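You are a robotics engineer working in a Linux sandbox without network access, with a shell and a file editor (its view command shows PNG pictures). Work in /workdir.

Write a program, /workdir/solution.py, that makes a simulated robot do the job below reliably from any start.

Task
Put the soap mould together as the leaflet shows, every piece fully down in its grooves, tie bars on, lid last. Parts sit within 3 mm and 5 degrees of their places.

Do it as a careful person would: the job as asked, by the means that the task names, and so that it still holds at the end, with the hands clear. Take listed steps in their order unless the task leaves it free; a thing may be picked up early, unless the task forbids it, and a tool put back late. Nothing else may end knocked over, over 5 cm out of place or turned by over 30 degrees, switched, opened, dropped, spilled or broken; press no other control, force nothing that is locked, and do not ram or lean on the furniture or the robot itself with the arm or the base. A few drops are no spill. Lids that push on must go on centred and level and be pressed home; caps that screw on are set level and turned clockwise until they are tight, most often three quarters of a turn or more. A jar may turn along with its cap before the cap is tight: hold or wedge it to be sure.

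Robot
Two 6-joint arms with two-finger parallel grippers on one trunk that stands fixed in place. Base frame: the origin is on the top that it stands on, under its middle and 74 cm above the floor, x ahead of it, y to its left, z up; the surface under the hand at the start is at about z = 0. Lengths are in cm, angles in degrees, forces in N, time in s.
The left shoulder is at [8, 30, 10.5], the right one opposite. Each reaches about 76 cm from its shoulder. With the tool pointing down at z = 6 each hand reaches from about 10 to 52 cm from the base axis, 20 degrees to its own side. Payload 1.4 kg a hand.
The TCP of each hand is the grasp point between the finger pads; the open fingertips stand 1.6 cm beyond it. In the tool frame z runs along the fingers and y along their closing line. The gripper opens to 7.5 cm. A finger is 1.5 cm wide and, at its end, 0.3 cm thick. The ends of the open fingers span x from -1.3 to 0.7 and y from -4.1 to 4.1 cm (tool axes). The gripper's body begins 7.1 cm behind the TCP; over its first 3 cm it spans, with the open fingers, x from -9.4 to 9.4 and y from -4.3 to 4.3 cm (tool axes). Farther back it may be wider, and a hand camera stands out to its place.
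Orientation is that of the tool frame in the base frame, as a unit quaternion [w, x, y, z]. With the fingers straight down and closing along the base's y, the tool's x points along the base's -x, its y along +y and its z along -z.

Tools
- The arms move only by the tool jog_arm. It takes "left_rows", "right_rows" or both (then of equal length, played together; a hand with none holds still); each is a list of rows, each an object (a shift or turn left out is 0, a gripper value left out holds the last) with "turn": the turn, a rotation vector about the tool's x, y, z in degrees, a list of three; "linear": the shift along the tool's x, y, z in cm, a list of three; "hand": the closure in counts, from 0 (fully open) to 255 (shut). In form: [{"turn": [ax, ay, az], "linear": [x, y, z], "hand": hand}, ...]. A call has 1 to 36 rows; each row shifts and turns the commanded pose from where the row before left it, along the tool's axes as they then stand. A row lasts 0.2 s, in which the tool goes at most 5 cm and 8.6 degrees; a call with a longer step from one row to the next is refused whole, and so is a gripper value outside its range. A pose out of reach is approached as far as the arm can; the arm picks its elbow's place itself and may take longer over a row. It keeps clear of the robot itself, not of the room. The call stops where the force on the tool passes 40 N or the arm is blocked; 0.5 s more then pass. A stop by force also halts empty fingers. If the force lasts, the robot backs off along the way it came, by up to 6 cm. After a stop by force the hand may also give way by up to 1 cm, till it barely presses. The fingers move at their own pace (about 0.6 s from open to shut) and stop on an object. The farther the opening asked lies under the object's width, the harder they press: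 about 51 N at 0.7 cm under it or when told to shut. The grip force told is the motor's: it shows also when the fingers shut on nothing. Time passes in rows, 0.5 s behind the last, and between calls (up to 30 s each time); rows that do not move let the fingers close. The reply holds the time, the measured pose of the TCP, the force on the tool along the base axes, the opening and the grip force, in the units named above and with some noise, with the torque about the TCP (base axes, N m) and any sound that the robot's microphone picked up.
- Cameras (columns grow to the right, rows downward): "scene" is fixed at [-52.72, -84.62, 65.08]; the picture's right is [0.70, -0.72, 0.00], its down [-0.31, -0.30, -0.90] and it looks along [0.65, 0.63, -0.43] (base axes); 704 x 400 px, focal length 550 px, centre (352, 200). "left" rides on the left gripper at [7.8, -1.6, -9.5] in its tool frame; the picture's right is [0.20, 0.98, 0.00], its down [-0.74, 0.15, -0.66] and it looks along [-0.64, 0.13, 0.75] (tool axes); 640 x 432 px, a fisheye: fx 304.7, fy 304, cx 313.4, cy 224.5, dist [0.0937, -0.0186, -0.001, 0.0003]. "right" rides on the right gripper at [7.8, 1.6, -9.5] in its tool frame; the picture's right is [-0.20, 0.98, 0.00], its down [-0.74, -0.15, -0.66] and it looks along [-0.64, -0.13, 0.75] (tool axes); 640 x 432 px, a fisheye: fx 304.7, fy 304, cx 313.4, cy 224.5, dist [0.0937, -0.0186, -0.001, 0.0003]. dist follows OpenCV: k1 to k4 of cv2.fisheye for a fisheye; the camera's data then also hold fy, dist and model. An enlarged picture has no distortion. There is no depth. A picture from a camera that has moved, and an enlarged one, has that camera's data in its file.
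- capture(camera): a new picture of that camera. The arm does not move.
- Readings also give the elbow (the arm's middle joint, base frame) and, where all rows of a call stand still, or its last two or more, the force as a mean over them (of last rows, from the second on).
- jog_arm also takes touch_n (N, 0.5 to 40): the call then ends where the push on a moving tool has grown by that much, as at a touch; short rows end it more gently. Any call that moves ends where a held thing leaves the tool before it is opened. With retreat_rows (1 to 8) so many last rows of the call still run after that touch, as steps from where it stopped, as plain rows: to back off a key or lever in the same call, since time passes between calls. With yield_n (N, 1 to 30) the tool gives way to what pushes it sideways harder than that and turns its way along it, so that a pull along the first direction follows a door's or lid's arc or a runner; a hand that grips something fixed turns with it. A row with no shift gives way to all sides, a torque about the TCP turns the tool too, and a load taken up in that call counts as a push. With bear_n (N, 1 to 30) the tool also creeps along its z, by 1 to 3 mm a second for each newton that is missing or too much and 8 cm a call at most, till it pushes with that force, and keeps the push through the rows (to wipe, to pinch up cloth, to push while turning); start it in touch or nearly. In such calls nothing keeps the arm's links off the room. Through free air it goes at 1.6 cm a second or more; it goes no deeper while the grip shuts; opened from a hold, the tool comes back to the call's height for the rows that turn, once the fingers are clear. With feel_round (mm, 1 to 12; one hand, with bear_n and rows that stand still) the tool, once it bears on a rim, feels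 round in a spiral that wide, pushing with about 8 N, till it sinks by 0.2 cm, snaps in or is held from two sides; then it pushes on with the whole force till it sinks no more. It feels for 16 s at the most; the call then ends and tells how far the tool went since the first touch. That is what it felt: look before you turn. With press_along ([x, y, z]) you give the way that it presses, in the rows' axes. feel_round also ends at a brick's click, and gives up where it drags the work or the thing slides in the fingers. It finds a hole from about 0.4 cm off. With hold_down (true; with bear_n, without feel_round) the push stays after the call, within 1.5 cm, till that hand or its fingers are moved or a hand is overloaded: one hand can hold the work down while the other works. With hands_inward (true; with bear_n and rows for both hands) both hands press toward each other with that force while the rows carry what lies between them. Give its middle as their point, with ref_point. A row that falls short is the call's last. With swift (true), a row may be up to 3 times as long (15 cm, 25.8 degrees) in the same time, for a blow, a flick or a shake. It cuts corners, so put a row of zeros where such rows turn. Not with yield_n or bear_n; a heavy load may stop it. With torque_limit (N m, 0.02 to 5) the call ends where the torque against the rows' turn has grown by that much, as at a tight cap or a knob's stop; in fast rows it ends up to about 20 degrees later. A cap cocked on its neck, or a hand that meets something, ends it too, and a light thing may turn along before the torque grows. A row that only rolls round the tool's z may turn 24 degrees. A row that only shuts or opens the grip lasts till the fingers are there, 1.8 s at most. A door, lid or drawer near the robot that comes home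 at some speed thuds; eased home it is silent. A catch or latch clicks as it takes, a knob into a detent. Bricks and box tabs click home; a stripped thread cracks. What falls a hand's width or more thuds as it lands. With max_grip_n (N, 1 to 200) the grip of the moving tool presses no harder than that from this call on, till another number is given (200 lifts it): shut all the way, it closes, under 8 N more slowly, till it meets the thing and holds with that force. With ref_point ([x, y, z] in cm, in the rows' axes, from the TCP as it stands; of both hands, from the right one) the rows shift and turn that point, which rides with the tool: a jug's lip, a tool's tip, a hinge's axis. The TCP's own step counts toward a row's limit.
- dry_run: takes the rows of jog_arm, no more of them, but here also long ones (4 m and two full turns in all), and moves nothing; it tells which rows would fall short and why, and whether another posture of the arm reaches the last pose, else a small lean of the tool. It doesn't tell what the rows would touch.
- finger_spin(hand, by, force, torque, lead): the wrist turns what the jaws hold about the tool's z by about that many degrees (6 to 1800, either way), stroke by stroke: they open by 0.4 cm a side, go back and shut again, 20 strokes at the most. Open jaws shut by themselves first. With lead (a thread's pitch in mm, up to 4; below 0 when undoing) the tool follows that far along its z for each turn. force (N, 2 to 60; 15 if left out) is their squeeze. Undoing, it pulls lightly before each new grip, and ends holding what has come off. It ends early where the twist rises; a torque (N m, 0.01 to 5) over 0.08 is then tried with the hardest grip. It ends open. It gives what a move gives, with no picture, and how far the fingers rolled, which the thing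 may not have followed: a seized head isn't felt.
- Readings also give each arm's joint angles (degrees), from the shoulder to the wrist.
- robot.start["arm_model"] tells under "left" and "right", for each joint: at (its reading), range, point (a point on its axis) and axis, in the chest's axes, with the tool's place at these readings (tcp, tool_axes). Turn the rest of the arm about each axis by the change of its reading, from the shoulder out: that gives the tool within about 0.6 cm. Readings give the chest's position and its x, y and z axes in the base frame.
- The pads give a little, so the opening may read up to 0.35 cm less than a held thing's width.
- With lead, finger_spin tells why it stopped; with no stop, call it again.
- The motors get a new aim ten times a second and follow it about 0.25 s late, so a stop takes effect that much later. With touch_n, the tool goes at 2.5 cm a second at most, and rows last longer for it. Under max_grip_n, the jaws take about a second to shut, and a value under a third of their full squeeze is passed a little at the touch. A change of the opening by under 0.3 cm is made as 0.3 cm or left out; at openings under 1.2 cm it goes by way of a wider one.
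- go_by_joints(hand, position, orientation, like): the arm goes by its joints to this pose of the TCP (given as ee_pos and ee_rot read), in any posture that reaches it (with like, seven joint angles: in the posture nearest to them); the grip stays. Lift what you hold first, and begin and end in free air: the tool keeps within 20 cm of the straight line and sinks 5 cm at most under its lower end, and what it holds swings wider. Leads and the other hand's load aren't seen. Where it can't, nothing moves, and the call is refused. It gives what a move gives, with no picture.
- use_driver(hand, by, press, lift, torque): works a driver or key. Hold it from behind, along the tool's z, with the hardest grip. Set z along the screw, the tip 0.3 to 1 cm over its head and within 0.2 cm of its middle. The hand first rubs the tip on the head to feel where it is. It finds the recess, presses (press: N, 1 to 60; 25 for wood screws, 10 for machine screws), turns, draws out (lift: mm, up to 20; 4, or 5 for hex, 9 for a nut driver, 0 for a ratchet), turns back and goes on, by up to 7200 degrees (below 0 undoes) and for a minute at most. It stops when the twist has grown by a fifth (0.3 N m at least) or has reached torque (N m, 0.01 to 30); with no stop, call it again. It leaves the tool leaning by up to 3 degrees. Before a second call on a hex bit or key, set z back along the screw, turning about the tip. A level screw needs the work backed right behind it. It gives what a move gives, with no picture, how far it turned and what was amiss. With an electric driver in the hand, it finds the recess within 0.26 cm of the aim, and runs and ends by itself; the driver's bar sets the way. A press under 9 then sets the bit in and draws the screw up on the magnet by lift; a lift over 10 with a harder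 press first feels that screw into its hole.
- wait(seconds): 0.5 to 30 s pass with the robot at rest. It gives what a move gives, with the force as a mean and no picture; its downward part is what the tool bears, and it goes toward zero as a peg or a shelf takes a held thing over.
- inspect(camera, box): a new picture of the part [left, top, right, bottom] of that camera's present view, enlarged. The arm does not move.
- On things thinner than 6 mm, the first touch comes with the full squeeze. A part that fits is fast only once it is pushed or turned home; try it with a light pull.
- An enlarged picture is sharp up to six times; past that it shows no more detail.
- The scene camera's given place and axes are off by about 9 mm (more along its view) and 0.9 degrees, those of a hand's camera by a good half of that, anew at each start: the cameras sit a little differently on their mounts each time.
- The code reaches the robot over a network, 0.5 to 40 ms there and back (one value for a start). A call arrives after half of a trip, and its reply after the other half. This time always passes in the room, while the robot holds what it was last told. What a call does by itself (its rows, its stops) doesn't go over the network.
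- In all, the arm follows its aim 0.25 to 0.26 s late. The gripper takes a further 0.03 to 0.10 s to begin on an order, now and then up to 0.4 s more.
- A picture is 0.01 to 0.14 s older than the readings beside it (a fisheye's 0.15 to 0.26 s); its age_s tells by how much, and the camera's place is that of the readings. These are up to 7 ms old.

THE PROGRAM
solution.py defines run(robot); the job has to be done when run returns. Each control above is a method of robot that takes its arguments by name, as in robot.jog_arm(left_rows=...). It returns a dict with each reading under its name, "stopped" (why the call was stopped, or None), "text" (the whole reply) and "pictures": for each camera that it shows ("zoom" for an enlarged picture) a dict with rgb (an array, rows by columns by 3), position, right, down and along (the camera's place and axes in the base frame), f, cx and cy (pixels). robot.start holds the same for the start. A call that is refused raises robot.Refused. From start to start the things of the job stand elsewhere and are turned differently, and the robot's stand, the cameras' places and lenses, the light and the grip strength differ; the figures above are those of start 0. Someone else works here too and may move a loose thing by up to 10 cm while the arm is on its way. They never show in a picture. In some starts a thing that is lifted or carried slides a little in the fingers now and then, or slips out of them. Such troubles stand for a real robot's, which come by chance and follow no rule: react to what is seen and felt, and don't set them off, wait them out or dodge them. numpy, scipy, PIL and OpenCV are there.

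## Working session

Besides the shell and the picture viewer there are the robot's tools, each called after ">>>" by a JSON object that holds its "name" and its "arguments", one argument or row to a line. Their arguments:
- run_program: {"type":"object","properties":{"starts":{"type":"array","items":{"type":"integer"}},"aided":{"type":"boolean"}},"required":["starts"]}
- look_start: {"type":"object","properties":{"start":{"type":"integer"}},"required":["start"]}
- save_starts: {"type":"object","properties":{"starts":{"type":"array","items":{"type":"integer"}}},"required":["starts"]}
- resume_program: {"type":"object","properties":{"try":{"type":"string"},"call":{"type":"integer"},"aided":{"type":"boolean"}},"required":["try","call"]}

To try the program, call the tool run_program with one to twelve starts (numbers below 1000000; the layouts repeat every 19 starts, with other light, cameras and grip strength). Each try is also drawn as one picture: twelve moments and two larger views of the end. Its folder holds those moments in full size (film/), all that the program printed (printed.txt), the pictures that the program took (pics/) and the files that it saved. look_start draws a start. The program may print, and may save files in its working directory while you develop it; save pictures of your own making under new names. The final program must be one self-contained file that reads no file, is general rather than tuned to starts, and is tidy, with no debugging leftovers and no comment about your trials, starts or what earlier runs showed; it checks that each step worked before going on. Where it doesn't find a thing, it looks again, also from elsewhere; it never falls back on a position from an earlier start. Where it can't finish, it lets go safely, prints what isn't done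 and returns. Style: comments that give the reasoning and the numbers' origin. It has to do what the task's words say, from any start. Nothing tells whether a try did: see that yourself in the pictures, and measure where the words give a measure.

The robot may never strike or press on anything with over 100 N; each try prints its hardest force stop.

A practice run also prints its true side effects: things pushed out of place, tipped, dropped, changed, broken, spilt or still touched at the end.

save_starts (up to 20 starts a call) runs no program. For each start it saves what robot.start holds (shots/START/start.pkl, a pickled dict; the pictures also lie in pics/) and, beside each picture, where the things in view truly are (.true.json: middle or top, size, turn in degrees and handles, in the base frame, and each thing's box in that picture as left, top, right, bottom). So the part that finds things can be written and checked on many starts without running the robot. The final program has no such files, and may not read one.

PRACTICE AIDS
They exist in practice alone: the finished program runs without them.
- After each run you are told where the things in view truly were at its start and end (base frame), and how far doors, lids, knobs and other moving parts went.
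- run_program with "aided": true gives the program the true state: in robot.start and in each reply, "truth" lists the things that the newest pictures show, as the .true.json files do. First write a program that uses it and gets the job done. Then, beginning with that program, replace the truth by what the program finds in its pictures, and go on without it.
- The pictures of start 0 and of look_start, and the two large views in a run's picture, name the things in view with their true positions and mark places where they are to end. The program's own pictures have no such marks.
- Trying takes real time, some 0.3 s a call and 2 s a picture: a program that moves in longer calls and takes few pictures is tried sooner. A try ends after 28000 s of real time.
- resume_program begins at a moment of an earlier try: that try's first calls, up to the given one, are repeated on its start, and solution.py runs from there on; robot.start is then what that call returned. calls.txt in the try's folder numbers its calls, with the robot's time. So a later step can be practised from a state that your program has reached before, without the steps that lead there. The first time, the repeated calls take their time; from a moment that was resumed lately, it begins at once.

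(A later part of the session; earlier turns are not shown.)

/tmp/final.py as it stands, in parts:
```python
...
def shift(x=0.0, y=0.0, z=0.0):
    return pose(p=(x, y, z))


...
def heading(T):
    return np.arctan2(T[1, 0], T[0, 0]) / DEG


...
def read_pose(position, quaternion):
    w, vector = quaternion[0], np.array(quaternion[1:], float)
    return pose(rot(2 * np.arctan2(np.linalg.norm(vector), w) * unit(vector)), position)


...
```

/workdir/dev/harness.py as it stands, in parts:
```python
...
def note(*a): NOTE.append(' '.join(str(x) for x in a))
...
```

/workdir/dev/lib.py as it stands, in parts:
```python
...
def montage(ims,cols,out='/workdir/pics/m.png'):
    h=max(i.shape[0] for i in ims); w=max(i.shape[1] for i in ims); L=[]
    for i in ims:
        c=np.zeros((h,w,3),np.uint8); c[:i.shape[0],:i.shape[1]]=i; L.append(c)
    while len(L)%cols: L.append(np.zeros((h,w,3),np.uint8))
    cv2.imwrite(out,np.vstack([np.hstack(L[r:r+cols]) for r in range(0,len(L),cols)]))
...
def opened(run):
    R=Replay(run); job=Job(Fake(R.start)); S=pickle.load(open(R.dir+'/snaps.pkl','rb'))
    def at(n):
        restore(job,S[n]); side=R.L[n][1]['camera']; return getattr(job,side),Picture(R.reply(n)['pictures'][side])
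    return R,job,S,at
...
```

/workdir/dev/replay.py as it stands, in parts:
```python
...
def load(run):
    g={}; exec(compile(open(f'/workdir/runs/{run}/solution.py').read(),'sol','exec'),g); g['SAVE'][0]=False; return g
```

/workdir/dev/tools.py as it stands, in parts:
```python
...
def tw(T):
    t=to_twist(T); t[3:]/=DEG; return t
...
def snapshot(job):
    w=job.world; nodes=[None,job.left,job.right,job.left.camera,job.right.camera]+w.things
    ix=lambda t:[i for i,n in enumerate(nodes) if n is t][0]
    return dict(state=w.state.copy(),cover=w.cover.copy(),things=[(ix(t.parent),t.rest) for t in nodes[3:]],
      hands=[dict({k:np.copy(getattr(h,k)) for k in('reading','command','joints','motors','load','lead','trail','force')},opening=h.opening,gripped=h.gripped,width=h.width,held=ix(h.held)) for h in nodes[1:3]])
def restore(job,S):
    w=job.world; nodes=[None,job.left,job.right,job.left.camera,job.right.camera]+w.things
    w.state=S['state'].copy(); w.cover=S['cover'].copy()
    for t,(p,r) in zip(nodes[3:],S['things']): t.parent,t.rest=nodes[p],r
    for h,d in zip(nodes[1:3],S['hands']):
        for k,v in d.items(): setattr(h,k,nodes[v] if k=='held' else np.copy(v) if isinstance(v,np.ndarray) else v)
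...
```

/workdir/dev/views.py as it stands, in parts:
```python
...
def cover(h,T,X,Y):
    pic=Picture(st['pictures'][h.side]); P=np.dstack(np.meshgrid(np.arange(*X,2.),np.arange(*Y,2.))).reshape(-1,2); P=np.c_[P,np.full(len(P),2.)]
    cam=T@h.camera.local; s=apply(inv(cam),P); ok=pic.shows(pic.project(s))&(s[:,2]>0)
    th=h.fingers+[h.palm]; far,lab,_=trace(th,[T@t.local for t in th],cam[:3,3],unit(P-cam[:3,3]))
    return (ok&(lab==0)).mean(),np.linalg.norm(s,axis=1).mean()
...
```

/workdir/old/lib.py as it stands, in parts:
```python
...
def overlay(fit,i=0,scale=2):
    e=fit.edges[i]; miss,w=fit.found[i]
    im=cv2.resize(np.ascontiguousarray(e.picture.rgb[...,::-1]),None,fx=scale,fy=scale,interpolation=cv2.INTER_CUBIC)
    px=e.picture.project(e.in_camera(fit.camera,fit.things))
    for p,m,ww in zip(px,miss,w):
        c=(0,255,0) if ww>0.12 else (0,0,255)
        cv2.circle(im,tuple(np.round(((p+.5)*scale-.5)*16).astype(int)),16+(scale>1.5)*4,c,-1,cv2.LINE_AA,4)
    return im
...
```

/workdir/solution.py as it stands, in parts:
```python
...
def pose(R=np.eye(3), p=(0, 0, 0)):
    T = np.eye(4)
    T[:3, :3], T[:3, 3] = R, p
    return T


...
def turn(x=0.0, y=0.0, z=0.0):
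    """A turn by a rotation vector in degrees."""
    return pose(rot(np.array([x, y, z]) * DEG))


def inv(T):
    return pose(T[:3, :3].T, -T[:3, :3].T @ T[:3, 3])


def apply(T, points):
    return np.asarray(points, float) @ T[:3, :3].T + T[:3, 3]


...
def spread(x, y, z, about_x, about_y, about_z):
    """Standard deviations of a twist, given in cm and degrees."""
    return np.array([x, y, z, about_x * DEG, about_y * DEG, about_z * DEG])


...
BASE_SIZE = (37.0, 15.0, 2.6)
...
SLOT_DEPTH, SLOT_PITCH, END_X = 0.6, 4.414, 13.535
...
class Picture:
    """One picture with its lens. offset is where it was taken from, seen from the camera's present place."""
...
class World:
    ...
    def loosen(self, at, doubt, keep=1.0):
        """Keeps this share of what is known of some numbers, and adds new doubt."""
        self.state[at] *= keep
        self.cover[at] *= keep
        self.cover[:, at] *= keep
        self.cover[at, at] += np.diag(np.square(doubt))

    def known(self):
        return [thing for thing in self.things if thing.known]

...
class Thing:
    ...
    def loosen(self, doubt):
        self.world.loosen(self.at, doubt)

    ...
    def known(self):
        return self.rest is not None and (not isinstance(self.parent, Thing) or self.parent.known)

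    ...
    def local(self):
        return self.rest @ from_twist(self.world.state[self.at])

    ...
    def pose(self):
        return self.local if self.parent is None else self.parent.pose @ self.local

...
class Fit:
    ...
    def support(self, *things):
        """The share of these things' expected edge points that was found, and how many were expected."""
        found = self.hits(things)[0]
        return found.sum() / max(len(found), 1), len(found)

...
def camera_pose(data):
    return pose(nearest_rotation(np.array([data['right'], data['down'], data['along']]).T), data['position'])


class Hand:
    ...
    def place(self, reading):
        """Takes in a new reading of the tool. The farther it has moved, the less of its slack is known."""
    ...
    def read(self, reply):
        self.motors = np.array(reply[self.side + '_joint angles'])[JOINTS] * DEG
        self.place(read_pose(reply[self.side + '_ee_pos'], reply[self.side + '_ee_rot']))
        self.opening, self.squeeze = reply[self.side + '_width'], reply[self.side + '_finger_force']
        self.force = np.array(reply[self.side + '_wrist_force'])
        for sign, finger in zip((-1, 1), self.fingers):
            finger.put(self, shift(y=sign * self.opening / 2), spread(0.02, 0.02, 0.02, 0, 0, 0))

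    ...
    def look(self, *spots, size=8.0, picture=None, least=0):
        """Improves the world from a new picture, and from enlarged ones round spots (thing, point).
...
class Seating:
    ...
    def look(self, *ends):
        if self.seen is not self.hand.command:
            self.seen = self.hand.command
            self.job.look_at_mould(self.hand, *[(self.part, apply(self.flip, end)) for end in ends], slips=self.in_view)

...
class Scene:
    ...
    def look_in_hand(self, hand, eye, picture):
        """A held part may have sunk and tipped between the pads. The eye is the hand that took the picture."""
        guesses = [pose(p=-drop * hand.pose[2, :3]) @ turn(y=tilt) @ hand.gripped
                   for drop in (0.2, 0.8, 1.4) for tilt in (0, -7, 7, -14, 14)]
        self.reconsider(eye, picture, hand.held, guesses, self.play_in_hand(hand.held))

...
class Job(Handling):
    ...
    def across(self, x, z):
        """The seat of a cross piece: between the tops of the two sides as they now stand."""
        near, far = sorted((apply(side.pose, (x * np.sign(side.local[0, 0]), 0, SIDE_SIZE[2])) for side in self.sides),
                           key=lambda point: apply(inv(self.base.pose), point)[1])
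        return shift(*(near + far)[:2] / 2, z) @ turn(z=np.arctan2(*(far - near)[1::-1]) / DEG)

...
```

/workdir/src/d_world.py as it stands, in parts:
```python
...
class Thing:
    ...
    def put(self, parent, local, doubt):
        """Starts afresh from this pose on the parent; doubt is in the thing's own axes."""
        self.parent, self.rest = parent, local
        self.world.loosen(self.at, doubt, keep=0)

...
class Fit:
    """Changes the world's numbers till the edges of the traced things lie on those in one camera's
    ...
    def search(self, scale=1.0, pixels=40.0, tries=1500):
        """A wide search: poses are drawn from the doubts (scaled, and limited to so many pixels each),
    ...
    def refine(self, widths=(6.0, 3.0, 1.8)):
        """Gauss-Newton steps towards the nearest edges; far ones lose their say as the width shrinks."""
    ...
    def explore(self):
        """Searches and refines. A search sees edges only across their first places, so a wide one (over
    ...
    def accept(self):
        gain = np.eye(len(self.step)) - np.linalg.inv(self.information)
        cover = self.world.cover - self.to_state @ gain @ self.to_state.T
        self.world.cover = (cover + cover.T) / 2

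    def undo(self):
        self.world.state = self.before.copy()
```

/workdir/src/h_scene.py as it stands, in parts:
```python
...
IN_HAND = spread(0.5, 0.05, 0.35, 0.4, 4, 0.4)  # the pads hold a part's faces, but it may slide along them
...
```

```bash
cd /workdir; md5sum solution.py; cat > /tmp/off.py <<'EOF'
exec(open('/workdir/dev/lib.py').read())
R,job,S,at=opened('051_start213')
d='/workdir/runs/050_start213/pics/'
def data(n,kind='right'):
    j=json.load(open(d+'%03d_%s.json'%(n,kind))); j['rgb']=cv2.imread(d+'%03d_%s.png'%(n,kind))[...,::-1].copy(); return j
hand,_=at(228)
part=hand.held
def goto(n):
    j=data(n); T=camera_pose(j)@inv(hand.camera.rest)
    hand.place(T); return Picture(j)
def state(tag):
    seat=job.across(-2*SLOT_PITCH,BASE_SIZE[2]); flip=turn(z=180*(part.local[0,0]>0))
    now=inv(seat)@part.pose@flip
    print(tag,'inhand',tw(inv(hand.gripped)@part.local),'far',apply(now,(4.8,0,0))-(4.8,0,0),'near',apply(now,(-4.8,0,0))+(4.8,0,0),'c',apply(part.pose,part.shape.middle),'tilt %.1f'%np.degrees(np.arccos(part.pose[2,2])))
ims=[]
for n,slips in ((261,1),(264,1),(270,1),(277,1),(287,1),(289,1)):
    p=goto(n); state('%d before'%n)
    job.base.loosen(spread(0.15, 0.15, 0, 0, 0, 0.5) if n==264 else spread(.05,.05,0,0,0,.15))
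    for side in job.sides: side.loosen(spread(0.03, 0.02, 0, 1, 0, 0.05))
    job.look_in_hand(hand,hand,p); state('   inhand')
    z=[] 
    if os.path.exists(d+'%03d_zoom.png'%(n+1)): z=[Picture(data(n+1,'zoom'))]
    hand.enlarge=lambda *a:z[0]
    fit=hand.look(*[(part,(0,0,0))]*len(z),picture=p); state('   after'); print('   ',fit.support(),fit.support(part),[t.name for t in job.world.known() if t not in fit.traced and t.paint!='grip'])
    ims.append(overlay(fit,0,3)[:800,500:1400])
montage(ims,3,'/tmp/m.png')
EOF
python3 /tmp/off.py
```

```text
da6cc959cca67c57f691d43560b448df  solution.py
261 before inhand [0. 0. 0. 0. 0. 0.] far [-30.09 -20.12   8.81] near [-28.6  -25.26   8.94] c [ 22.74 -26.53  14.2 ] tilt 0.9
   inhand inhand [0. 0. 0. 0. 0. 0.] far [-30.09 -20.12   8.81] near [-28.6  -25.26   8.94] c [ 22.74 -26.53  14.2 ] tilt 0.9
   after inhand [ 0.09  0.03  0.11  0.42 -0.88  0.1 ] far [-29.78 -20.28   8.94] near [-28.24 -25.5    8.91] c [ 22.78 -26.56  14.25] tilt 0.2
    (np.float64(0.9059180576631259), 659) (np.float64(0.9090909090909091), 66) []
264 before inhand [ 0.09  0.03  0.11  0.42 -0.88  0.1 ] far [-0.39  0.04  9.69] near [-0.39 -0.16  9.78] c [20.09  9.97 15.06] tilt 0.6
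   inhand inhand [-0.34  0.06 -0.48 -0.2  -4.06 -0.46] far [-0.84  0.02  9.38] near [-0.83 -0.08  8.93] c [19.71  9.51 14.48] tilt 2.7
   after inhand [-0.37  0.06 -0.42 -0.24 -4.36 -0.45] far [-0.77 -0.04  9.51] near [-0.76 -0.12  9.  ] c [19.62  9.5  14.58] tilt 3.0
    (np.float64(0.930718954248366), 765) (np.float64(0.8831168831168831), 77) []
270 before inhand [-0.37  0.06 -0.42 -0.24 -4.36 -0.45] far [-0.08  0.12  6.44] near [0.07 0.11 8.13] c [20.22 10.76 12.57] tilt 10.1
   inhand inhand [  0.38   0.07  -0.45  -0.48 -10.54   0.39] far [0.69 0.22 6.74] near [0.71 0.05 7.4 ] c [20.43 11.13 12.39] tilt 4.0
   after inhand [  0.38   0.06  -0.47  -0.45 -10.45   0.26] far [0.69 0.17 6.7 ] near [0.72 0.03 7.38] c [20.49 11.1  12.35] tilt 4.1
    (np.float64(0.8857715430861723), 998) (np.float64(0.8415841584158416), 101) []
277 before inhand [  0.38   0.06  -0.47  -0.45 -10.45   0.26] far [-0.06  0.17  6.62] near [0.03 0.16 7.89] c [20.14 10.66 12.55] tilt 7.6
   inhand inhand [  0.38   0.06  -0.47  -0.45 -10.45   0.26] far [-0.06  0.17  6.62] near [0.03 0.16 7.89] c [20.14 10.66 12.55] tilt 7.6
   after inhand [  0.41   0.05  -0.52  -0.33 -10.17   0.2 ] far [-0.14 -0.12  6.59] near [-0.05 -0.06  7.9 ] c [20.28 10.64 12.54] tilt 7.9
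    (np.float64(0.8891069676153092), 1019) (np.float64(0.803921568627451), 102) []
287 before inhand [  0.41   0.05  -0.52  -0.33 -10.17   0.2 ] far [-0.08 -0.05  7.49] near [-0.05 -0.03  8.21] c [20.19 10.53 13.17] tilt 4.3
   inhand inhand [  0.41   0.05  -0.52  -0.33 -10.17   0.2 ] far [-0.08 -0.05  7.49] near [-0.05 -0.03  8.21] c [20.19 10.53 13.17] tilt 4.3
   after inhand [  0.42   0.05  -0.53  -0.32 -10.16   0.22] far [0.   0.17 7.46] near [0.03 0.18 8.2 ] c [20.07 10.57 13.15] tilt 4.5
    (np.float64(0.8734030197444832), 861) (np.float64(0.8), 70) []
289 before inhand [  0.42   0.05  -0.53  -0.32 -10.16   0.22] far [-0.03  0.02  5.7 ] near [0.16 0.05 7.59] c [20.37 10.82 11.92] tilt 11.3
   inhand inhand [  0.42   0.05  -0.53  -0.32 -10.16   0.22] far [-0.03  0.02  5.7 ] near [0.16 0.05 7.59] c [20.37 10.82 11.92] tilt 11.3
   after inhand [  0.42   0.05  -0.53  -0.32 -10.2    0.21] far [-0.03  0.04  5.65] near [0.16 0.03 7.53] c [20.34 10.82 11.86] tilt 11.3
    (np.float64(0.8860103626943006), 965) (np.float64(0.7959183673469388), 98) []
```

```bash
cd /workdir; ls runs | awk -F_ '{print $1}' | sort | uniq -c | tr '\n' ' '; echo; df -h /workdir | tail -1; cat dev/replay.py; cat dev/ih.py | head -60; cat > /tmp/sl.py <<'EOF'
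import re,glob,os
for f in sorted(glob.glob('/workdir/runs/*/note.txt')):
    L=open(f).read().split('\n'); step=''; slid=None; out=[]
    for l in L:
        if l.startswith('====='): step=l[6:]; slid=None
        if 'inhand' in l: 
            slid=l.strip(); print(f.split('/')[-2],step,slid)
            cnt=0
        m=re.search(r'^\s+(\d+) look.*(ERR.*)',l)
        if m and slid:
            cnt+=1
            if cnt in(1,3): print('        ',m.group(1),m.group(2))
EOF
python3 /tmp/sl.py | grep -v "lid\|tie" | tail -150
```

```text
      1 002       1 003       1 004       1 005       2 006       1 007       2 008       1 009       1 010       6 011       1 012       1 013       1 014       1 015       1 016       1 017       1 018       2 019       4 020       2 021       6 022       6 023       6 024       1 025       6 026       6 027       4 028       4 029       1 030       4 031       4 032       1 033       3 034       2 035       6 036      12 037       3 038       3 039       2 040       1 041       1 042       1 043       1 044       1 045       1 046       1 047      12 048      12 049       7 050       2 051       1 052       1 053 
/dev/vda        252G   20G   62G  25% /
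import pickle,cv2,glob,os,numpy as np
class Done(BaseException): pass
class Replay:
    Refused=RuntimeError
    def __init__(s,run,upto=10**9):
        s.dir=f'/workdir/runs/{run}'; s.L=pickle.load(open(s.dir+'/log.pkl','rb')); s.start=s.L[0][2]; s.n=0; s.upto=upto; s.truth=s.start.get('truth')
        s.files={}
        for f in sorted(glob.glob(s.dir+'/pics/*.png'),key=lambda f:int(os.path.basename(f).split('_')[0]))[3:]: s.files.setdefault(f[:-4].split('_')[-1],[]).append(f)
        s.at={}; cnt={}
        for i,(n,a,r) in enumerate(s.L[1:],1):
            for c in r.get('pictures',{}): k=cnt.get(c,0); cnt[c]=k+1; s.at[i,c]=s.files[c][k] if k<len(s.files.get(c,[])) else None
    def reply(s,i):
        n,a,r=s.L[i]; r=dict(r)
        if r.get('pictures'): r['pictures']={c:dict(p,rgb=cv2.imread(s.at[i,c])[...,::-1].copy()) for c,p in r['pictures'].items()}
        return r
    def __getattr__(s,name):
        def f(**k):
            s.n+=1
            if s.n>=len(s.L) or s.n>s.upto: raise Done()
            assert s.L[s.n][0]==name,(s.n,name,s.L[s.n][0])
            r=s.reply(s.n)
            if 'truth' in r and name=='capture': s.truth=r['truth']
            return r
        return f
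def load(run):
    g={}; exec(compile(open(f'/workdir/runs/{run}/solution.py').read(),'sol','exec'),g); g['SAVE'][0]=False; return g
exec(open('/workdir/dev/lib.py').read())
# in-hand test: groups of (reference call, calls)
R,job,S,at=opened(sys.argv[1]); rng=np.random.default_rng(0); N=int(sys.argv[2])
for grp in sys.argv[3:]:
    ref,lo,hi=map(int,grp.split(','))
    h,p=at(min(n for n in S if n>=ref)); good=inv(h.camera.local)@h.held.local; i=h.held.at; cov=job.world.cover[i,i].copy(); E=[];E0=[]
    for n in [n for n in sorted(S) if lo<=n<=hi]:
        for k in range(N+1):
            h,p=at(n); part=h.held
            if not part: break
            true=h.camera.local@good; g=inv(true)[:3,3]
            slip=shift(*g)@shift(rng.normal()*.25,0,-rng.uniform(0,1.5))@turn(y=rng.uniform(-12,12))@shift(*-g) if k else np.eye(4)
            part.put(h,true@inv(slip),np.sqrt(np.diag(cov)))
            h.gripped=part.local; job.look_in_hand(h,p)
            e=tw(inv(true)@part.local)[[0,2,4]]; (E if k else E0).append(e)
            if not k and np.abs(e).max()>.1: print('  false',n,e)
            elif k and (np.abs(e)>[.25,.25,2]).any(): print('  miss',n,e,'slip',tw(slip)[[0,2,4]])
    E=np.array(E); print(grp,len(E0),len(E),'bad',(np.abs(E)>[.25,.25,2]).any(1).mean().round(2),'median',np.median(np.abs(E),0))
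         654 ERR [ 4.25 -1.2   0.52] tilt 11/13
040_start121 divider 277 inhand [ 1.56 -0.06  0.29 -0.95 -7.63  1.72] w 0.31
         662 ERR [ 4.37 -0.04  0.5 ] tilt 8/3
040_start121 divider 277 inhand [-1.05  0.15 -0.04  0.72  5.25 -0.29] w 0.31
         669 ERR [ 4.12 -0.81  0.56] tilt 13/12
040_start121 divider 277 inhand [ 1.09 -0.14  0.12 -0.59 -5.83  0.18] w 0.31
         676 ERR [ 4.3  -0.1   0.58] tilt 10/4
040_start121 divider 277 inhand [-1.67  0.1  -0.15  1.25  8.86 -2.17] w 0.31
         689 ERR [ 4.33 -1.4   0.43] tilt 7/9
         702 ERR [ 4.33 -1.3   0.43] tilt 7/10
040_start121 divider 277 inhand [-0.33  0.06 -0.02  0.44  0.82 -0.09] w 0.31
         705 ERR [ 4.25 -1.63  0.46] tilt 7/11
040_start121 divider 277 inhand [ 2.12 -0.14 -0.05 -0.89 -4.69  2.  ] w 0.31
         714 ERR [4.38 0.11 0.08] tilt 6/5
040_start121 divider 277 inhand [-1.06  0.22  0.29  0.43  0.77  0.16] w 0.31
         719 ERR [ 4.12 -0.85  0.48] tilt 9/9
040_start121 divider 277 inhand [ 1.14 -0.23 -0.41 -0.02 -0.18 -0.35] w 0.31
         726 ERR [4.37 0.17 0.02] tilt 9/8
040_start121 divider 277 inhand [-0.94  0.19  0.28  0.18  0.54  0.27] w 0.31
         730 ERR [ 4.21 -0.65  0.35] tilt 9/10
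040_start121 divider 277 inhand [ 0.93 -0.14  0.21 -1.11 -6.39  0.23] w 0.31
         739 ERR [ 4.25 -0.07  0.52] tilt 10/4
040_start121 divider 277 inhand [-0.91  0.18 -0.07  1.36  5.69 -0.2 ] w 0.31
         745 ERR [ 4.21 -0.68  0.48] tilt 14/13
040_start121 divider 277 inhand [ 0.97 -0.19  0.03 -1.12 -5.07  0.02] w 0.31
         750 ERR [ 4.37 -0.04  0.46] tilt 11/5
040_start121 divider 277 inhand [-0.94  0.13  0.03  0.68  5.12 -0.33] w 0.31
         754 ERR [ 4.22 -0.78  0.55] tilt 14/13
         770 ERR [ 4.24 -0.76  0.46] tilt 10/10
040_start121 divider 277 inhand [ 0.98 -0.14 -0.41  0.29 -0.09  0.18] w 0.31
         787 ERR [ 4.35  0.09 -0.02] tilt 10/9
040_start121 divider 277 inhand [-1.54  0.22  0.24  0.48  4.22 -0.46] w 0.31
         797 ERR [ 4.13 -1.22  0.55] tilt 12/14
040_start121 divider 277 inhand [ 1.43 -0.17  0.25 -0.94 -7.8   0.51] w 0.31
         809 ERR [ 4.29 -0.25  0.61] tilt 9/3
045_start119 side 0 inhand [ 0.74  0.14 -0.1   0.97 -7.59 -0.31] w 1.35
         51 ERR [0.   0.06 0.19] tilt 5/4
         56 ERR [-0.01  0.16  0.13] tilt 5/4
045_start119 side 0 inhand [ 0.09 -0.27 -0.03 -2.23 -1.61  0.33] w 1.35
         61 ERR [-0.12  0.05  0.12] tilt 3/3
         68 ERR [-0.14 -0.04  0.17] tilt 4/4
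046_start119 side 0 inhand [-0.03 -0.09 -0.01 -1.34  0.14  0.09] w 1.35
         43 ERR [0.12 0.05 0.1 ] tilt 4/4
         52 ERR [0.09 0.06 0.03] tilt 4/4
047_start119 side 0 inhand [-0.17 -0.09 -0.31 -1.28  0.01  0.05] w 1.35
         30 ERR [0.07 0.07 0.08] tilt 4/4
         41 ERR [0.11 0.04 0.11] tilt 4/4
047_start119 side 55 inhand [ 0.11 -0.02 -0.43 -0.07 -0.55 -0.1 ] w 1.35
         91 ERR [-0.04  0.08  0.07] tilt 4/4
         96 ERR [0.04 0.05 0.1 ] tilt 4/4
048_start101 side 79 inhand [ 0.07  0.02 -0.01  0.19 -0.68 -0.04] w 1.38
         112 ERR [ 0.05 -0.    0.12] tilt 0/0
048_start101 end board 118 inhand [ 0.27 -0.04  0.24  0.25 -1.36  0.27] w 0.9
         141 ERR [ 0.03  0.09 -0.02] tilt 12/11
         148 ERR [ 0.07  0.13 -0.04] tilt 11/11
         554 ERR [ 0.02 -0.23  0.1 ] tilt 0/1
         560 ERR [ 0.03 -0.15  0.02] tilt 1/0
048_start133 end board 101 inhand [ 0.16 -0.01  0.06  0.3  -0.06  0.07] w 0.9
         121 ERR [ 0.   0.2 -0.1] tilt 11/10
         126 ERR [ 0.06  0.26 -0.05] tilt 11/10
048_start133 end board 146 inhand [ 0.34 -0.01 -0.19  0.09 -2.57 -0.04] w 0.9
         167 ERR [ 0.08  0.27 -0.01] tilt 12/11
         174 ERR [ 0.08  0.24 -0.06] tilt 12/10
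048_start133 divider 352 inhand [ 0.24  0.03 -0.28  0.78 -1.66  0.12] w 0.32
048_start133 divider 352 inhand [ 0.11 -0.01 -0.3  -0.5  -2.23  0.09] w 0.32
         373 ERR [-0.01  0.17 -0.02] tilt 11/11
         378 ERR [ 0.03  0.18 -0.01] tilt 11/11
         787 ERR [ 0.05  0.06 -0.03] tilt 0/0
         792 ERR [-0.02  0.11 -0.03] tilt 0/1
048_start134 side 48 inhand [-0.03 -0.01 -0.01  0.    0.24  0.05] w 1.36
         79 ERR [ 0.14 -0.04  0.08] tilt 0/0
048_start135 end board 144 inhand [-0.19  0.01  0.02 -0.17  0.28 -0.37] w 0.9
         175 ERR [0.   0.04 0.07] tilt 10/10
         184 ERR [ 0.04  0.03 -0.02] tilt 11/11
         498 ERR [ 0.04  0.05 -0.02] tilt 1/1
048_start136 side 10 inhand [-0.05 -0.02 -0.01 -0.17  0.31  0.06] w 1.35
         35 ERR [0.01 0.02 0.07] tilt 0/0
048_start137 end board 125 inhand [ 0.02  0.01 -0.27 -0.57 -4.08 -0.49] w 0.9
         147 ERR [-0.04  0.02  0.07] tilt 11/10
         153 ERR [0.01 0.04 0.11] tilt 10/9
048_start138 side 47 inhand [-0.07 -0.02 -0.01 -0.09  0.69  0.1 ] w 1.36
         74 ERR [ 0.01 -0.07 -0.01] tilt 1/1
048_start138 end board 131 inhand [-0.11 -0.01 -0.33  0.72  3.09 -0.04] w 0.92
         148 ERR [-0.11 -0.01  0.09] tilt 11/10
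         153 ERR [-0.01 -0.01  0.16] tilt 11/9
048_start138 end board 167 inhand [-0.21  0.01 -0.37  0.03  2.39 -0.34] w 0.88
         189 ERR [ 0.03 -0.11  0.02] tilt 8/7
         196 ERR [ 0.08 -0.05 -0.02] tilt 9/8
048_start138 divider 207 inhand [-0.26 -0.05 -0.41 -0.48  2.13  0.08] w 0.32
         229 ERR [-0.01  0.03 -0.04] tilt 12/11
         238 ERR [ 0.05  0.04 -0.04] tilt 12/11
048_start138 divider 293 inhand [-0.28 -0.01 -0.54  0.21  4.97  0.28] w 0.32
         331 ERR [ 0.05  0.02 -0.06] tilt 12/11
         340 ERR [ 0.06  0.17 -0.12] tilt 11/10
048_start140 side 83 inhand [ 0.1   0.    0.24  0.17 -0.15  0.1 ] w 1.36
         102 ERR [-0.   -0.07  0.1 ] tilt 4/4
         106 ERR [ 0.02 -0.09  0.07] tilt 3/3
048_start141 end board 105 inhand [-0.37  0.    0.04 -0.27  0.75 -0.63] w 0.91
         138 ERR [-0.02 -0.19 -0.03] tilt 9/10
         142 ERR [ 0.01 -0.08  0.03] tilt 10/10
048_start141 divider 265 inhand [ 0.21 -0.02 -0.39 -0.05 -2.42 -0.09] w 0.31
         287 ERR [-0.07  0.07  0.04] tilt 9/8
         293 ERR [-0.07  0.1   0.01] tilt 10/9
048_start142 end board 111 inhand [ 0.26 -0.01  0.22  0.11 -0.31  0.49] w 0.9
         131 ERR [-0.01  0.25 -0.07] tilt 11/10
         136 ERR [ 0.02  0.26 -0.04] tilt 10/10
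048_start142 divider 207 inhand [-0.16  0.02 -0.48  0.13  2.34 -0.05] w 0.31
         228 ERR [ 0.02  0.11 -0.03] tilt 11/11
         234 ERR [-0.03  0.17 -0.03] tilt 11/10
048_start143 side 73 inhand [-0.05 -0.   -0.39 -0.04  0.31  0.02] w 1.36
         91 ERR [-0.05  0.03  0.02] tilt 4/4
         100 ERR [0.04 0.01 0.05] tilt 4/4
048_start143 end board 110 inhand [ 0.28  0.04 -0.24 -0.07 -3.69 -0.27] w 0.9
         128 ERR [-0.    0.04  0.23] tilt 13/10
         137 ERR [-0.02 -0.    0.15] tilt 13/10
048_start143 end board 162 inhand [ 0.28  0.03  0.05  0.31 -0.84 -0.2 ] w 0.9
048_start143 end board 162 inhand [ 0.18 -0.01 -0.41  0.16 -1.76 -0.32] w 0.9
         183 ERR [ 0.05  0.17 -0.05] tilt 10/10
         189 ERR [ 0.03  0.22 -0.11] tilt 10/10
048_start143 divider 238 inhand [ 0.11 -0.01 -0.38 -0.15 -1.35  0.1 ] w 0.31
         258 ERR [ 0.08  0.05 -0.13] tilt 10/10
         262 ERR [ 0.03  0.04 -0.15] tilt 10/10
048_start144 end board 109 inhand [-0.45  0.01 -0.01  0.03  1.78 -0.95] w 0.91
         141 ERR [-0.01 -0.01 -0.02] tilt 12/12
         147 ERR [-0.03  0.03  0.02] tilt 12/13
048_start144 end board 161 inhand [ 0.18  0.03  0.08  0.08 -0.65  0.63] w 0.91
         180 ERR [0.04 0.08 0.02] tilt 10/10
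         187 ERR [-0.03  0.09 -0.05] tilt 10/10
         487 ERR [-0.03  0.06  0.06] tilt 2/1
         495 ERR [-0.    0.09  0.04] tilt 2/0
051_start210 side 80 inhand [-0.12 -0.07 -1.28 -0.44 -0.15  0.2 ] w 1.37
         101 ERR [ 0.03 -0.03  0.13] tilt 4/4
         111 ERR [0.03 0.03 0.04] tilt 4/4
051_start210 end board 129 inhand [-0.59  0.01  0.1  -0.8   0.48 -0.69] w 0.89
         161 ERR [-0.06 -0.33  0.09] tilt 10/10
         167 ERR [-0.07 -0.26  0.03] tilt 10/10
051_start210 divider 310 inhand [-0.42  0.01 -0.17 -0.4  -0.37 -0.61] w 0.3
051_start210 divider 310 inhand [ 0.61 -0.04 -0.65  0.65 -2.31  0.24] w 0.3
         333 ERR [ 0.04  0.09 -0.13] tilt 8/8
         339 ERR [ 0.05  0.09 -0.09] tilt 9/9
051_start213 side 41 inhand [-0.07  0.   -0.   -0.22  0.3   0.08] w 1.35
051_start213 side 41 inhand [-0.11 -0.   -0.63  0.06  0.61  0.15] w 1.35
         61 ERR [ 0.04 -0.02 -0.02] tilt 4/4
         69 ERR [ 0.19 -0.04 -0.  ] tilt 4/4
051_start213 end board 140 inhand [-0.01  0.02 -0.89 -0.65 -4.73 -0.45] w 0.91
         160 ERR [ 0.02 -0.29  0.1 ] tilt 9/10
         169 ERR [-0.   -0.34  0.11] tilt 10/10
051_start213 end board 178 inhand [ 0.24 -0.01  0.06  0.63 -0.32  0.24] w 0.91
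         197 ERR [ 0.05  0.24 -0.12] tilt 11/10
         201 ERR [ 0.05  0.29 -0.12] tilt 11/10
```

```bash
cd /workdir; cat > /tmp/off2.py <<'EOF'
exec(open('/tmp/off.py').read().split('ims=[]')[0])
p=goto(261); job.look_in_hand(hand,hand,p); hand.look(picture=p); state('261')
base=part.local.copy(); 
print('cov',np.sqrt(np.diag(job.world.cover[part.at,part.at]))/spread(1,1,1,1,1,1))
ims=[]
for n in (264,270,277):
    p=goto(n); job.base.loosen(spread(0.15, 0.15, 0, 0, 0, 0.5) if n==264 else spread(.05,.05,0,0,0,.15))
    Fit(job.world,hand.camera,[p],[t for t in job.world.known() if t.paint!='grip' and t is not part]).explore().accept()
    SN=snapshot(job)
    for doubt in (IN_HAND,IN_HAND*[1,0,1,0,1,0]):
      print(n,doubt)
      res=[]
      for drop in (0.2,0.8,1.4):
        for tilt in (0,-7,7,-14,14):
            restore(job,SN)
            g=pose(p=-drop*hand.pose[2,:3])@turn(y=tilt)@(hand.gripped if doubt[1] else base)
            part.put(hand,g,doubt)
            fit=Fit(job.world,hand.camera,[p],[part]).search(tries=600).refine()
            sh,c=fit.support(); 
            d=tw(shift(z=-3.85)@inv(base)@part.local@shift(z=3.85))
            res.append((c*(sh-.5),sh,c,d,overlay(fit,0,3)[:800,600:1200]))
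            fit.undo()
      res.sort(key=lambda r:-r[0])
      for r in res[:7]: print('   %.1f %.2f %d'%r[:3],r[3])
      ims.append(res[0][4])
    restore(job,SN)
montage(ims,3,'/tmp/m.png')
EOF
python3 /tmp/off2.py
```

```text
261 inhand [ 0.09  0.02  0.11  0.42 -0.87  0.1 ] far [-30.03 -20.1    8.94] near [-28.54 -25.24   8.91] c [ 22.78 -26.56  14.25] tilt 0.2
cov [0.04 0.02 0.05 0.17 0.37 0.17]
264 [0.5  0.05 0.35 0.01 0.07 0.01]
   32.0 0.92 76 [-0.64  0.07 -0.61 -0.63 -3.07 -0.55]
   30.5 0.90 77 [-0.67  0.07 -0.59 -0.63 -3.2  -0.57]
   25.0 0.86 70 [ 0.02 -0.02 -0.83  0.05 -4.15 -0.05]
   24.5 0.84 73 [ 0.02 -0.01 -0.82 -0.05 -4.15  0.06]
   24.5 0.84 73 [ 0.   -0.01 -0.8  -0.09 -4.28  0.07]
   24.0 0.83 72 [-0.06  0.01 -0.73 -0.22 -4.76  0.14]
   24.0 0.85 68 [ 0.03 -0.02 -0.83  0.07 -4.09 -0.04]
264 [0.5  0.   0.35 0.   0.07 0.  ]
   24.5 0.85 71 [-0.01 -0.01 -0.79 -0.03 -4.38  0.1 ]
   24.0 0.84 70 [-0.   -0.01 -0.8   0.   -4.28 -0.  ]
   24.0 0.84 70 [-0.   -0.01 -0.8  -0.01 -4.33  0.05]
   23.5 0.83 71 [-0.01 -0.   -0.79  0.   -4.3  -0.  ]
   23.5 0.83 71 [-0.03 -0.   -0.77 -0.03 -4.53  0.1 ]
   23.5 0.84 69 [-0.03 -0.   -0.77  0.01 -4.42 -0.05]
   23.5 0.82 73 [-0.19 -0.01 -0.82  0.01 -3.08 -0.11]Traceback (most recent call last):
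  File "/tmp/off2.py", line 7, in <module>
    p=goto(n); job.base.loosen(spread(0.15, 0.15, 0, 0, 0, 0.5) if n==264 else spread(.05,.05,0,0,0,.15))
  File "<string>", line 9, in goto
  File "<string>", line 5, in data
numpy._core._exceptions._UFuncNoLoopError: ufunc 'add' did not contain a loop with signature matching types (dtype('float64'), dtype('<U14')) -> None
```

```bash
cd /workdir; sed -i 's/            d=tw(shift/            dd=tw(shift/; s/sh,c,d,overlay/sh,c,dd,overlay/' /tmp/off2.py; cat >> /tmp/off2.py <<'EOF'
# truth at 247
T=read_pose([19.96,12.28,14.57],[0.115, -0.461, 0.876, 0.08]); hand.place(T)
B=shift(27.2,6.3)@turn(z=-32.4)
c=apply(job.base.pose@inv(B),(20.1,11.4,12.2)); print('base',job.base.pose[:3,3],heading(job.base.pose))
for g in ([0,-.8,-4.3],[-.64,-.61,-3.07],[-.3,-.55,-9.5],[0,-.8,-7]):
    P=hand.pose@base@shift(z=3.85)@shift(g[0],0,g[1])@turn(y=g[2])@shift(z=-3.85)
    print(g,apply(inv(P),c)-part.shape.middle,np.degrees(np.arccos(P[2,2])))
EOF
python3 /tmp/off2.py
```

```text
261 inhand [ 0.09  0.02  0.11  0.42 -0.87  0.1 ] far [-30.03 -20.1    8.94] near [-28.54 -25.24   8.91] c [ 22.78 -26.56  14.25] tilt 0.2
cov [0.04 0.02 0.05 0.17 0.37 0.17]
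264 [0.5  0.05 0.35 0.01 0.07 0.01]
   32.0 0.92 76 [-0.64  0.07 -0.61 -0.63 -3.07 -0.55]
   30.5 0.90 77 [-0.67  0.07 -0.59 -0.63 -3.2  -0.57]
   25.0 0.86 70 [ 0.02 -0.02 -0.83  0.05 -4.15 -0.05]
   24.5 0.84 73 [ 0.02 -0.01 -0.82 -0.05 -4.15  0.06]
   24.5 0.84 73 [ 0.   -0.01 -0.8  -0.09 -4.28  0.07]
   24.0 0.83 72 [-0.06  0.01 -0.73 -0.22 -4.76  0.14]
   24.0 0.85 68 [ 0.03 -0.02 -0.83  0.07 -4.09 -0.04]
264 [0.5  0.   0.35 0.   0.07 0.  ]
   24.5 0.85 71 [-0.01 -0.01 -0.79 -0.03 -4.38  0.1 ]
   24.0 0.84 70 [-0.   -0.01 -0.8   0.   -4.28 -0.  ]
   24.0 0.84 70 [-0.   -0.01 -0.8  -0.01 -4.33  0.05]
   23.5 0.83 71 [-0.01 -0.   -0.79  0.   -4.3  -0.  ]
   23.5 0.83 71 [-0.03 -0.   -0.77 -0.03 -4.53  0.1 ]
   23.5 0.84 69 [-0.03 -0.   -0.77  0.01 -4.42 -0.05]
   23.5 0.82 73 [-0.19 -0.01 -0.82  0.01 -3.08 -0.11]
270 [0.5  0.05 0.35 0.01 0.07 0.01]
   26.5 0.86 73 [-0.13  0.04 -0.87 -0.44 -8.36  0.16]
   25.0 0.85 72 [-0.28  0.09 -0.7  -0.76 -9.27  0.25]
   24.5 0.85 71 [-0.21  0.07 -0.8  -0.62 -8.73  0.26]
   24.0 0.83 72 [-0.07  0.03 -0.94 -0.34 -8.04  0.15]
   22.5 0.82 71 [-0.33  0.1  -0.66 -0.83 -9.5   0.25]
   22.5 0.83 69 [ 0.11 -0.03 -1.14  0.08 -6.9  -0.04]
   22.0 0.82 68 [ 0.07 -0.02 -1.1   0.02 -7.07 -0.08]
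270 [0.5  0.   0.35 0.   0.07 0.  ]
   23.5 0.83 71 [ 0.04 -0.   -1.07  0.01 -7.21 -0.05]
   23.0 0.83 70 [ 0.02 -0.   -1.05  0.   -7.34 -0.  ]
   22.5 0.82 71 [ 0.03 -0.   -1.06 -0.01 -7.32  0.05]
   22.5 0.82 71 [ 0.04 -0.   -1.06 -0.03 -7.37  0.1 ]
   22.5 0.83 69 [ 0.05 -0.   -1.09  0.01 -7.13 -0.05]
   22.5 0.82 71 [ 0.05 -0.   -1.08 -0.03 -7.26  0.1 ]
   22.0 0.82 68 [ 0.04 -0.   -1.07  0.   -7.24 -0.  ]
277 [0.5  0.05 0.35 0.01 0.07 0.01]
   28.5 0.88 75 [ -0.43   0.12  -0.55  -1.05 -10.36   0.27]
   27.0 0.88 72 [-0.37  0.11 -0.62 -0.93 -9.96  0.28]
   24.5 0.84 73 [-0.16  0.05 -0.85 -0.54 -8.75  0.18]
   24.0 0.82 74 [-0.07  0.02 -0.96 -0.32 -8.16  0.07]
   23.5 0.82 73 [-0.27  0.08 -0.72 -0.74 -9.38  0.2 ]
   23.0 0.82 72 [ 0.05 -0.   -1.07 -0.12 -7.56  0.02]
   22.0 0.81 70 [ 0.11 -0.03 -1.14  0.04 -7.14 -0.09]
277 [0.5  0.   0.35 0.   0.07 0.  ]
   23.5 0.83 71 [ 0.03 -0.   -1.05 -0.01 -7.65  0.05]
   23.0 0.83 70 [ 0.07 -0.01 -1.1   0.   -7.36 -0.  ]
   22.5 0.81 73 [ 0.04 -0.   -1.07  0.   -7.54 -0.  ]
   22.5 0.82 71 [ 0.03 -0.   -1.05 -0.03 -7.68  0.1 ]
   22.0 0.81 70 [ 0.05 -0.01 -1.08  0.   -7.48 -0.  ]
   22.0 0.81 70 [ 0.08 -0.01 -1.1  -0.01 -7.37  0.05]
   22.0 0.81 70 [ 0.08 -0.01 -1.11  0.01 -7.29 -0.05]
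base [27.34  5.49 -0.04] -33.54253797990301
[0, -0.8, -4.3] [-0.    0.08 -0.23] 13.183344606196172
[-0.64, -0.61, -3.07] [ 0.66  0.08 -0.45] 14.413040781476255
[-0.3, -0.55, -9.5] [ 0.13  0.08 -0.52] 7.9856433340192865
[0, -0.8, -7] [-0.06  0.08 -0.23] 10.484256683749395
```

View /tmp/m.png

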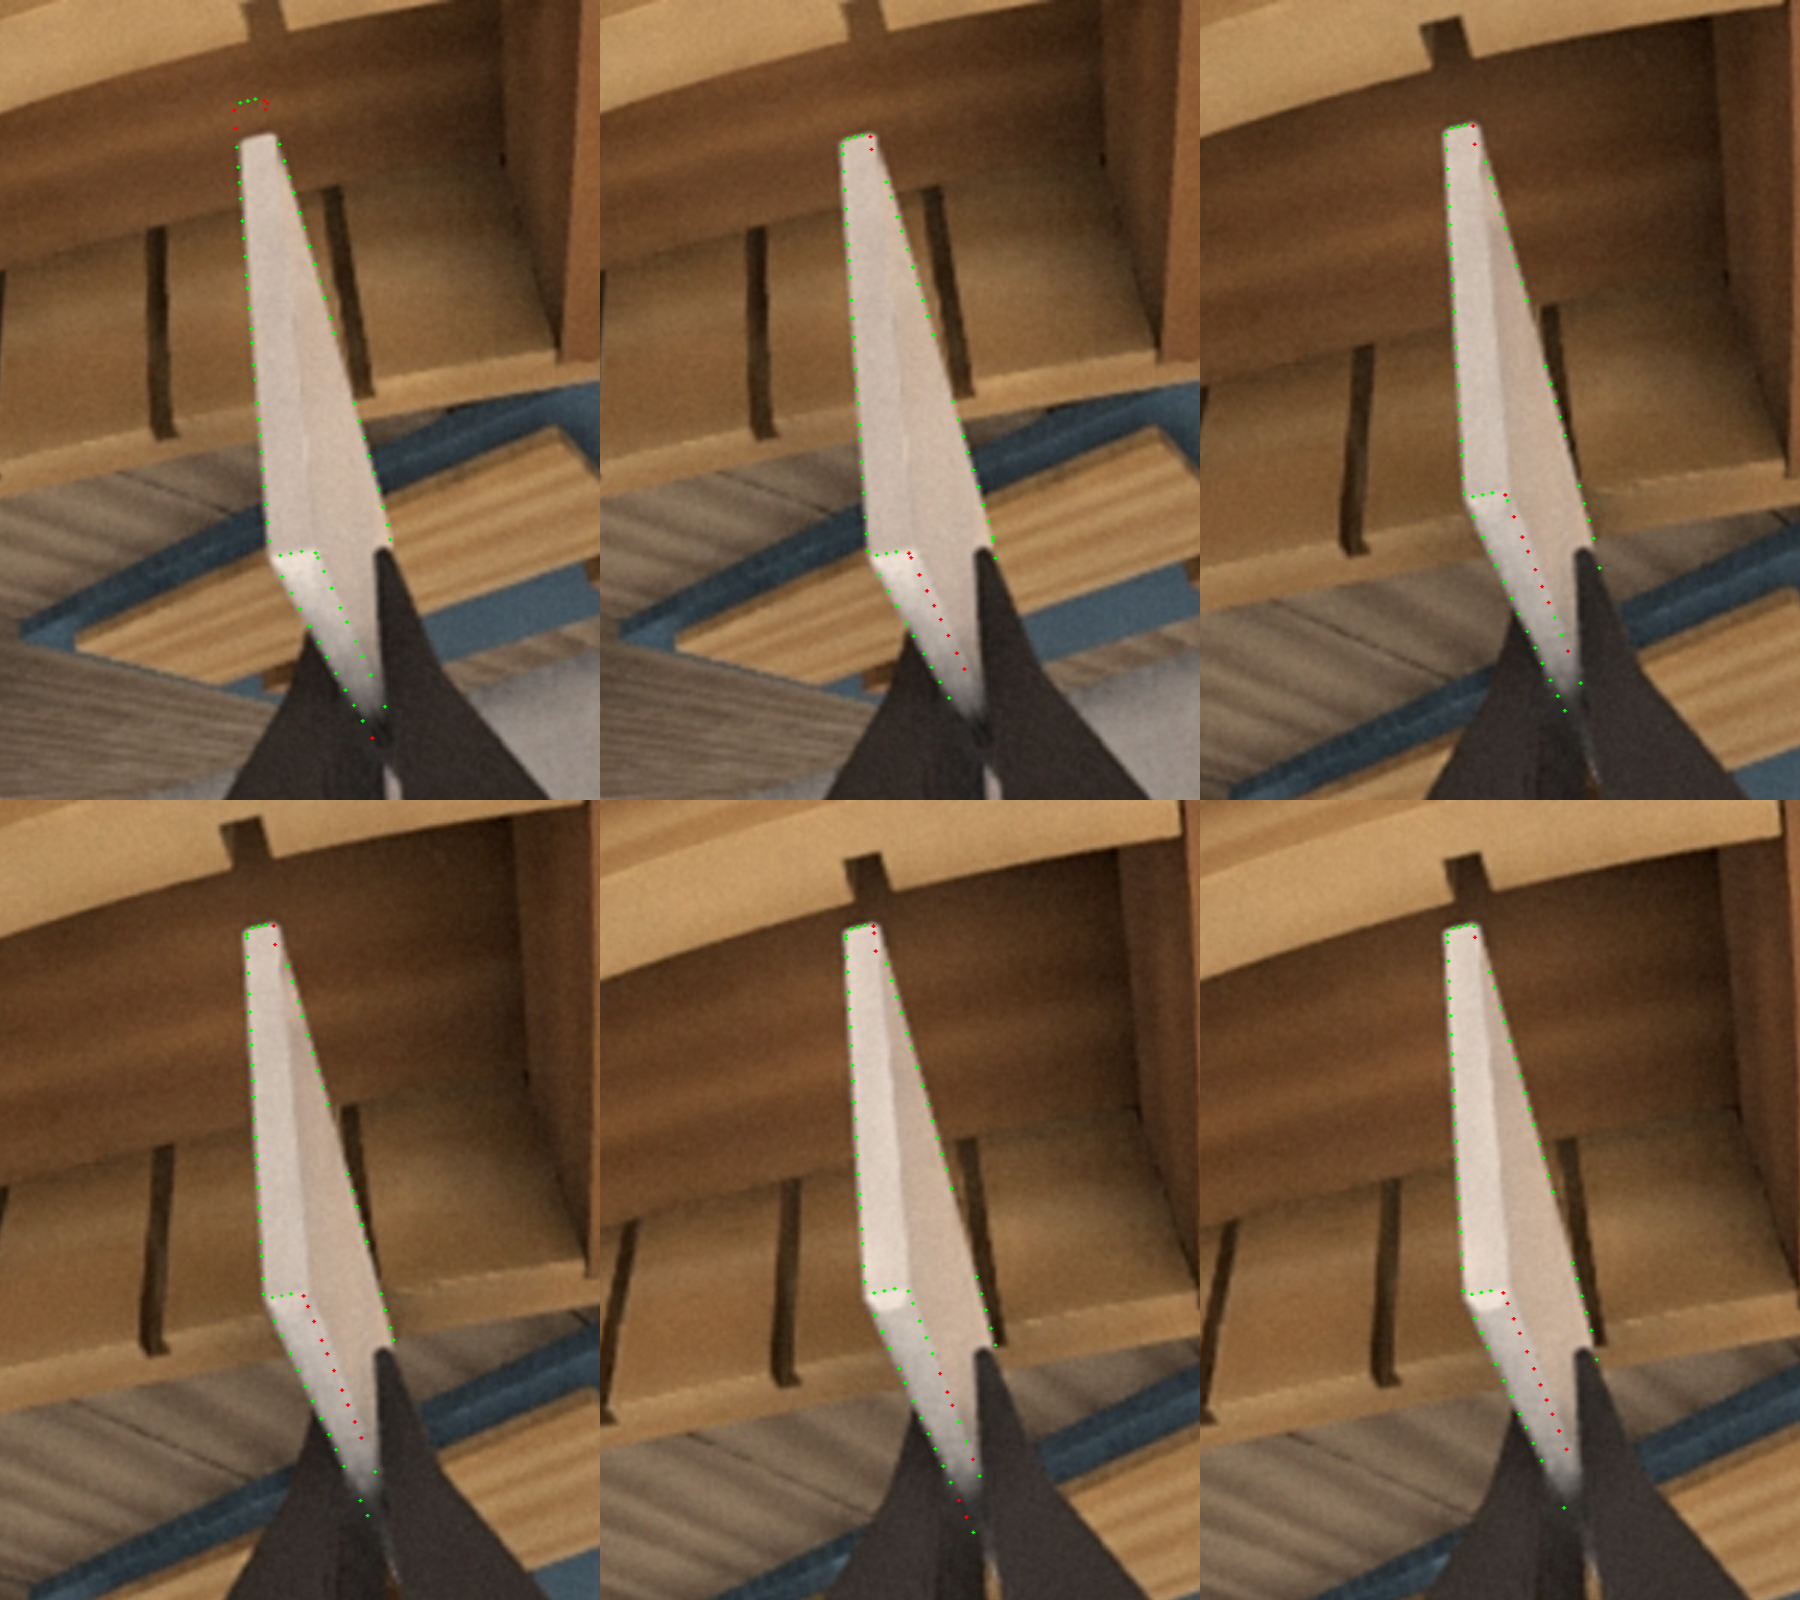

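```bash
cd /workdir; cp -r src old/src_final_a; cat dev/ed.py; grep -n "gripped\|play_in_hand\|IN_HAND\|ON_EDGES\|ON_KNOB\|reconsider\|\.attempt" src/*.py; grep -n -A8 "def to_twist\|def from_twist" src/a_geom.py
```

```text
def sub(f,a,b,cnt=1):
    s=open(f).read(); assert a in s,(f,a); open(f,'w').write(s.replace(a,b,cnt))
def between(f,a,b,new):
    s=open(f).read(); i=s.index(a); j=s.index(b,i) if b else len(s); open(f,'w').write(s[:i]+new+s[j:])
src/e_hand.py:73:        self.held, self.width, self.gripped = None, 0.0, None  # a part, and its width and pose when it was taken
src/g_seat.py:17:        self.job, self.hand, self.part, self.seat, self.attempt = job, hand, hand.held, seat, attempt
src/g_seat.py:130:        above = s.slanted(s.far, x - 0.2 + 0.2 * (s.attempt % 2), rim + 0.5, 10, y, y)
src/h_scene.py:7:IN_HAND = spread(0.5, 0.05, 0.35, 0.4, 4, 0.4)  # the pads hold a part's faces, but it may slide along them
src/h_scene.py:8:ON_EDGES = IN_HAND[[0, 2, 1, 3, 5, 4]]  # the same where they hold its top and bottom
src/h_scene.py:9:ON_KNOB = spread(0.4, 0.4, 0.35, 4, 4, 5)  # a round knob squares nothing up
src/h_scene.py:195:    def reconsider(self, hand, picture, part, guesses, doubt):
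src/h_scene.py:222:        guesses = [pose(p=-drop * hand.pose[2, :3]) @ turn(y=tilt) @ hand.gripped
src/h_scene.py:224:        self.reconsider(eye, picture, hand.held, guesses, self.play_in_hand(hand.held))
src/h_scene.py:226:    def play_in_hand(self, part):
src/h_scene.py:227:        return ON_KNOB if part is self.lid else ON_EDGES if by_edges(part) else IN_HAND
src/h_scene.py:236:            self.lid.loosen(ON_KNOB / 4)
src/i_take.py:97:        part.loosen(spread(0.15, 0.08, 0.15, 0.7, 1.0, 0.7) if sure else self.play_in_hand(part) / 2)
src/i_take.py:98:        hand.held, hand.width, hand.gripped = part, hand.opening, local
src/i_take.py:103:        for those that stand, as that makes room round it. If none can be gripped, a loose one is moved."""
src/i_take.py:122:            raise Trouble(f'the {part.name} could not be gripped')
src/j_job.py:119:            self.reconsider(self.watcher or hand, fit.pictures[0], part, [left, shift(z=1) @ place],
71:def from_twist(t):
72-    return pose(rot(t[3:]), t[:3])
73-
74-
75:def to_twist(T):
76-    return np.r_[T[:3, 3], rotvec(T[:3, :3])]
77-
78-
79-def carry(T):
80-    """Converts a twist in the axes of T into a twist in the axes that T is given in."""
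81-    R = T[:3, :3]
82-    return np.block([[R, np.cross(T[:3, 3], R.T).T], [np.zeros((3, 3)), R]])
83-
```

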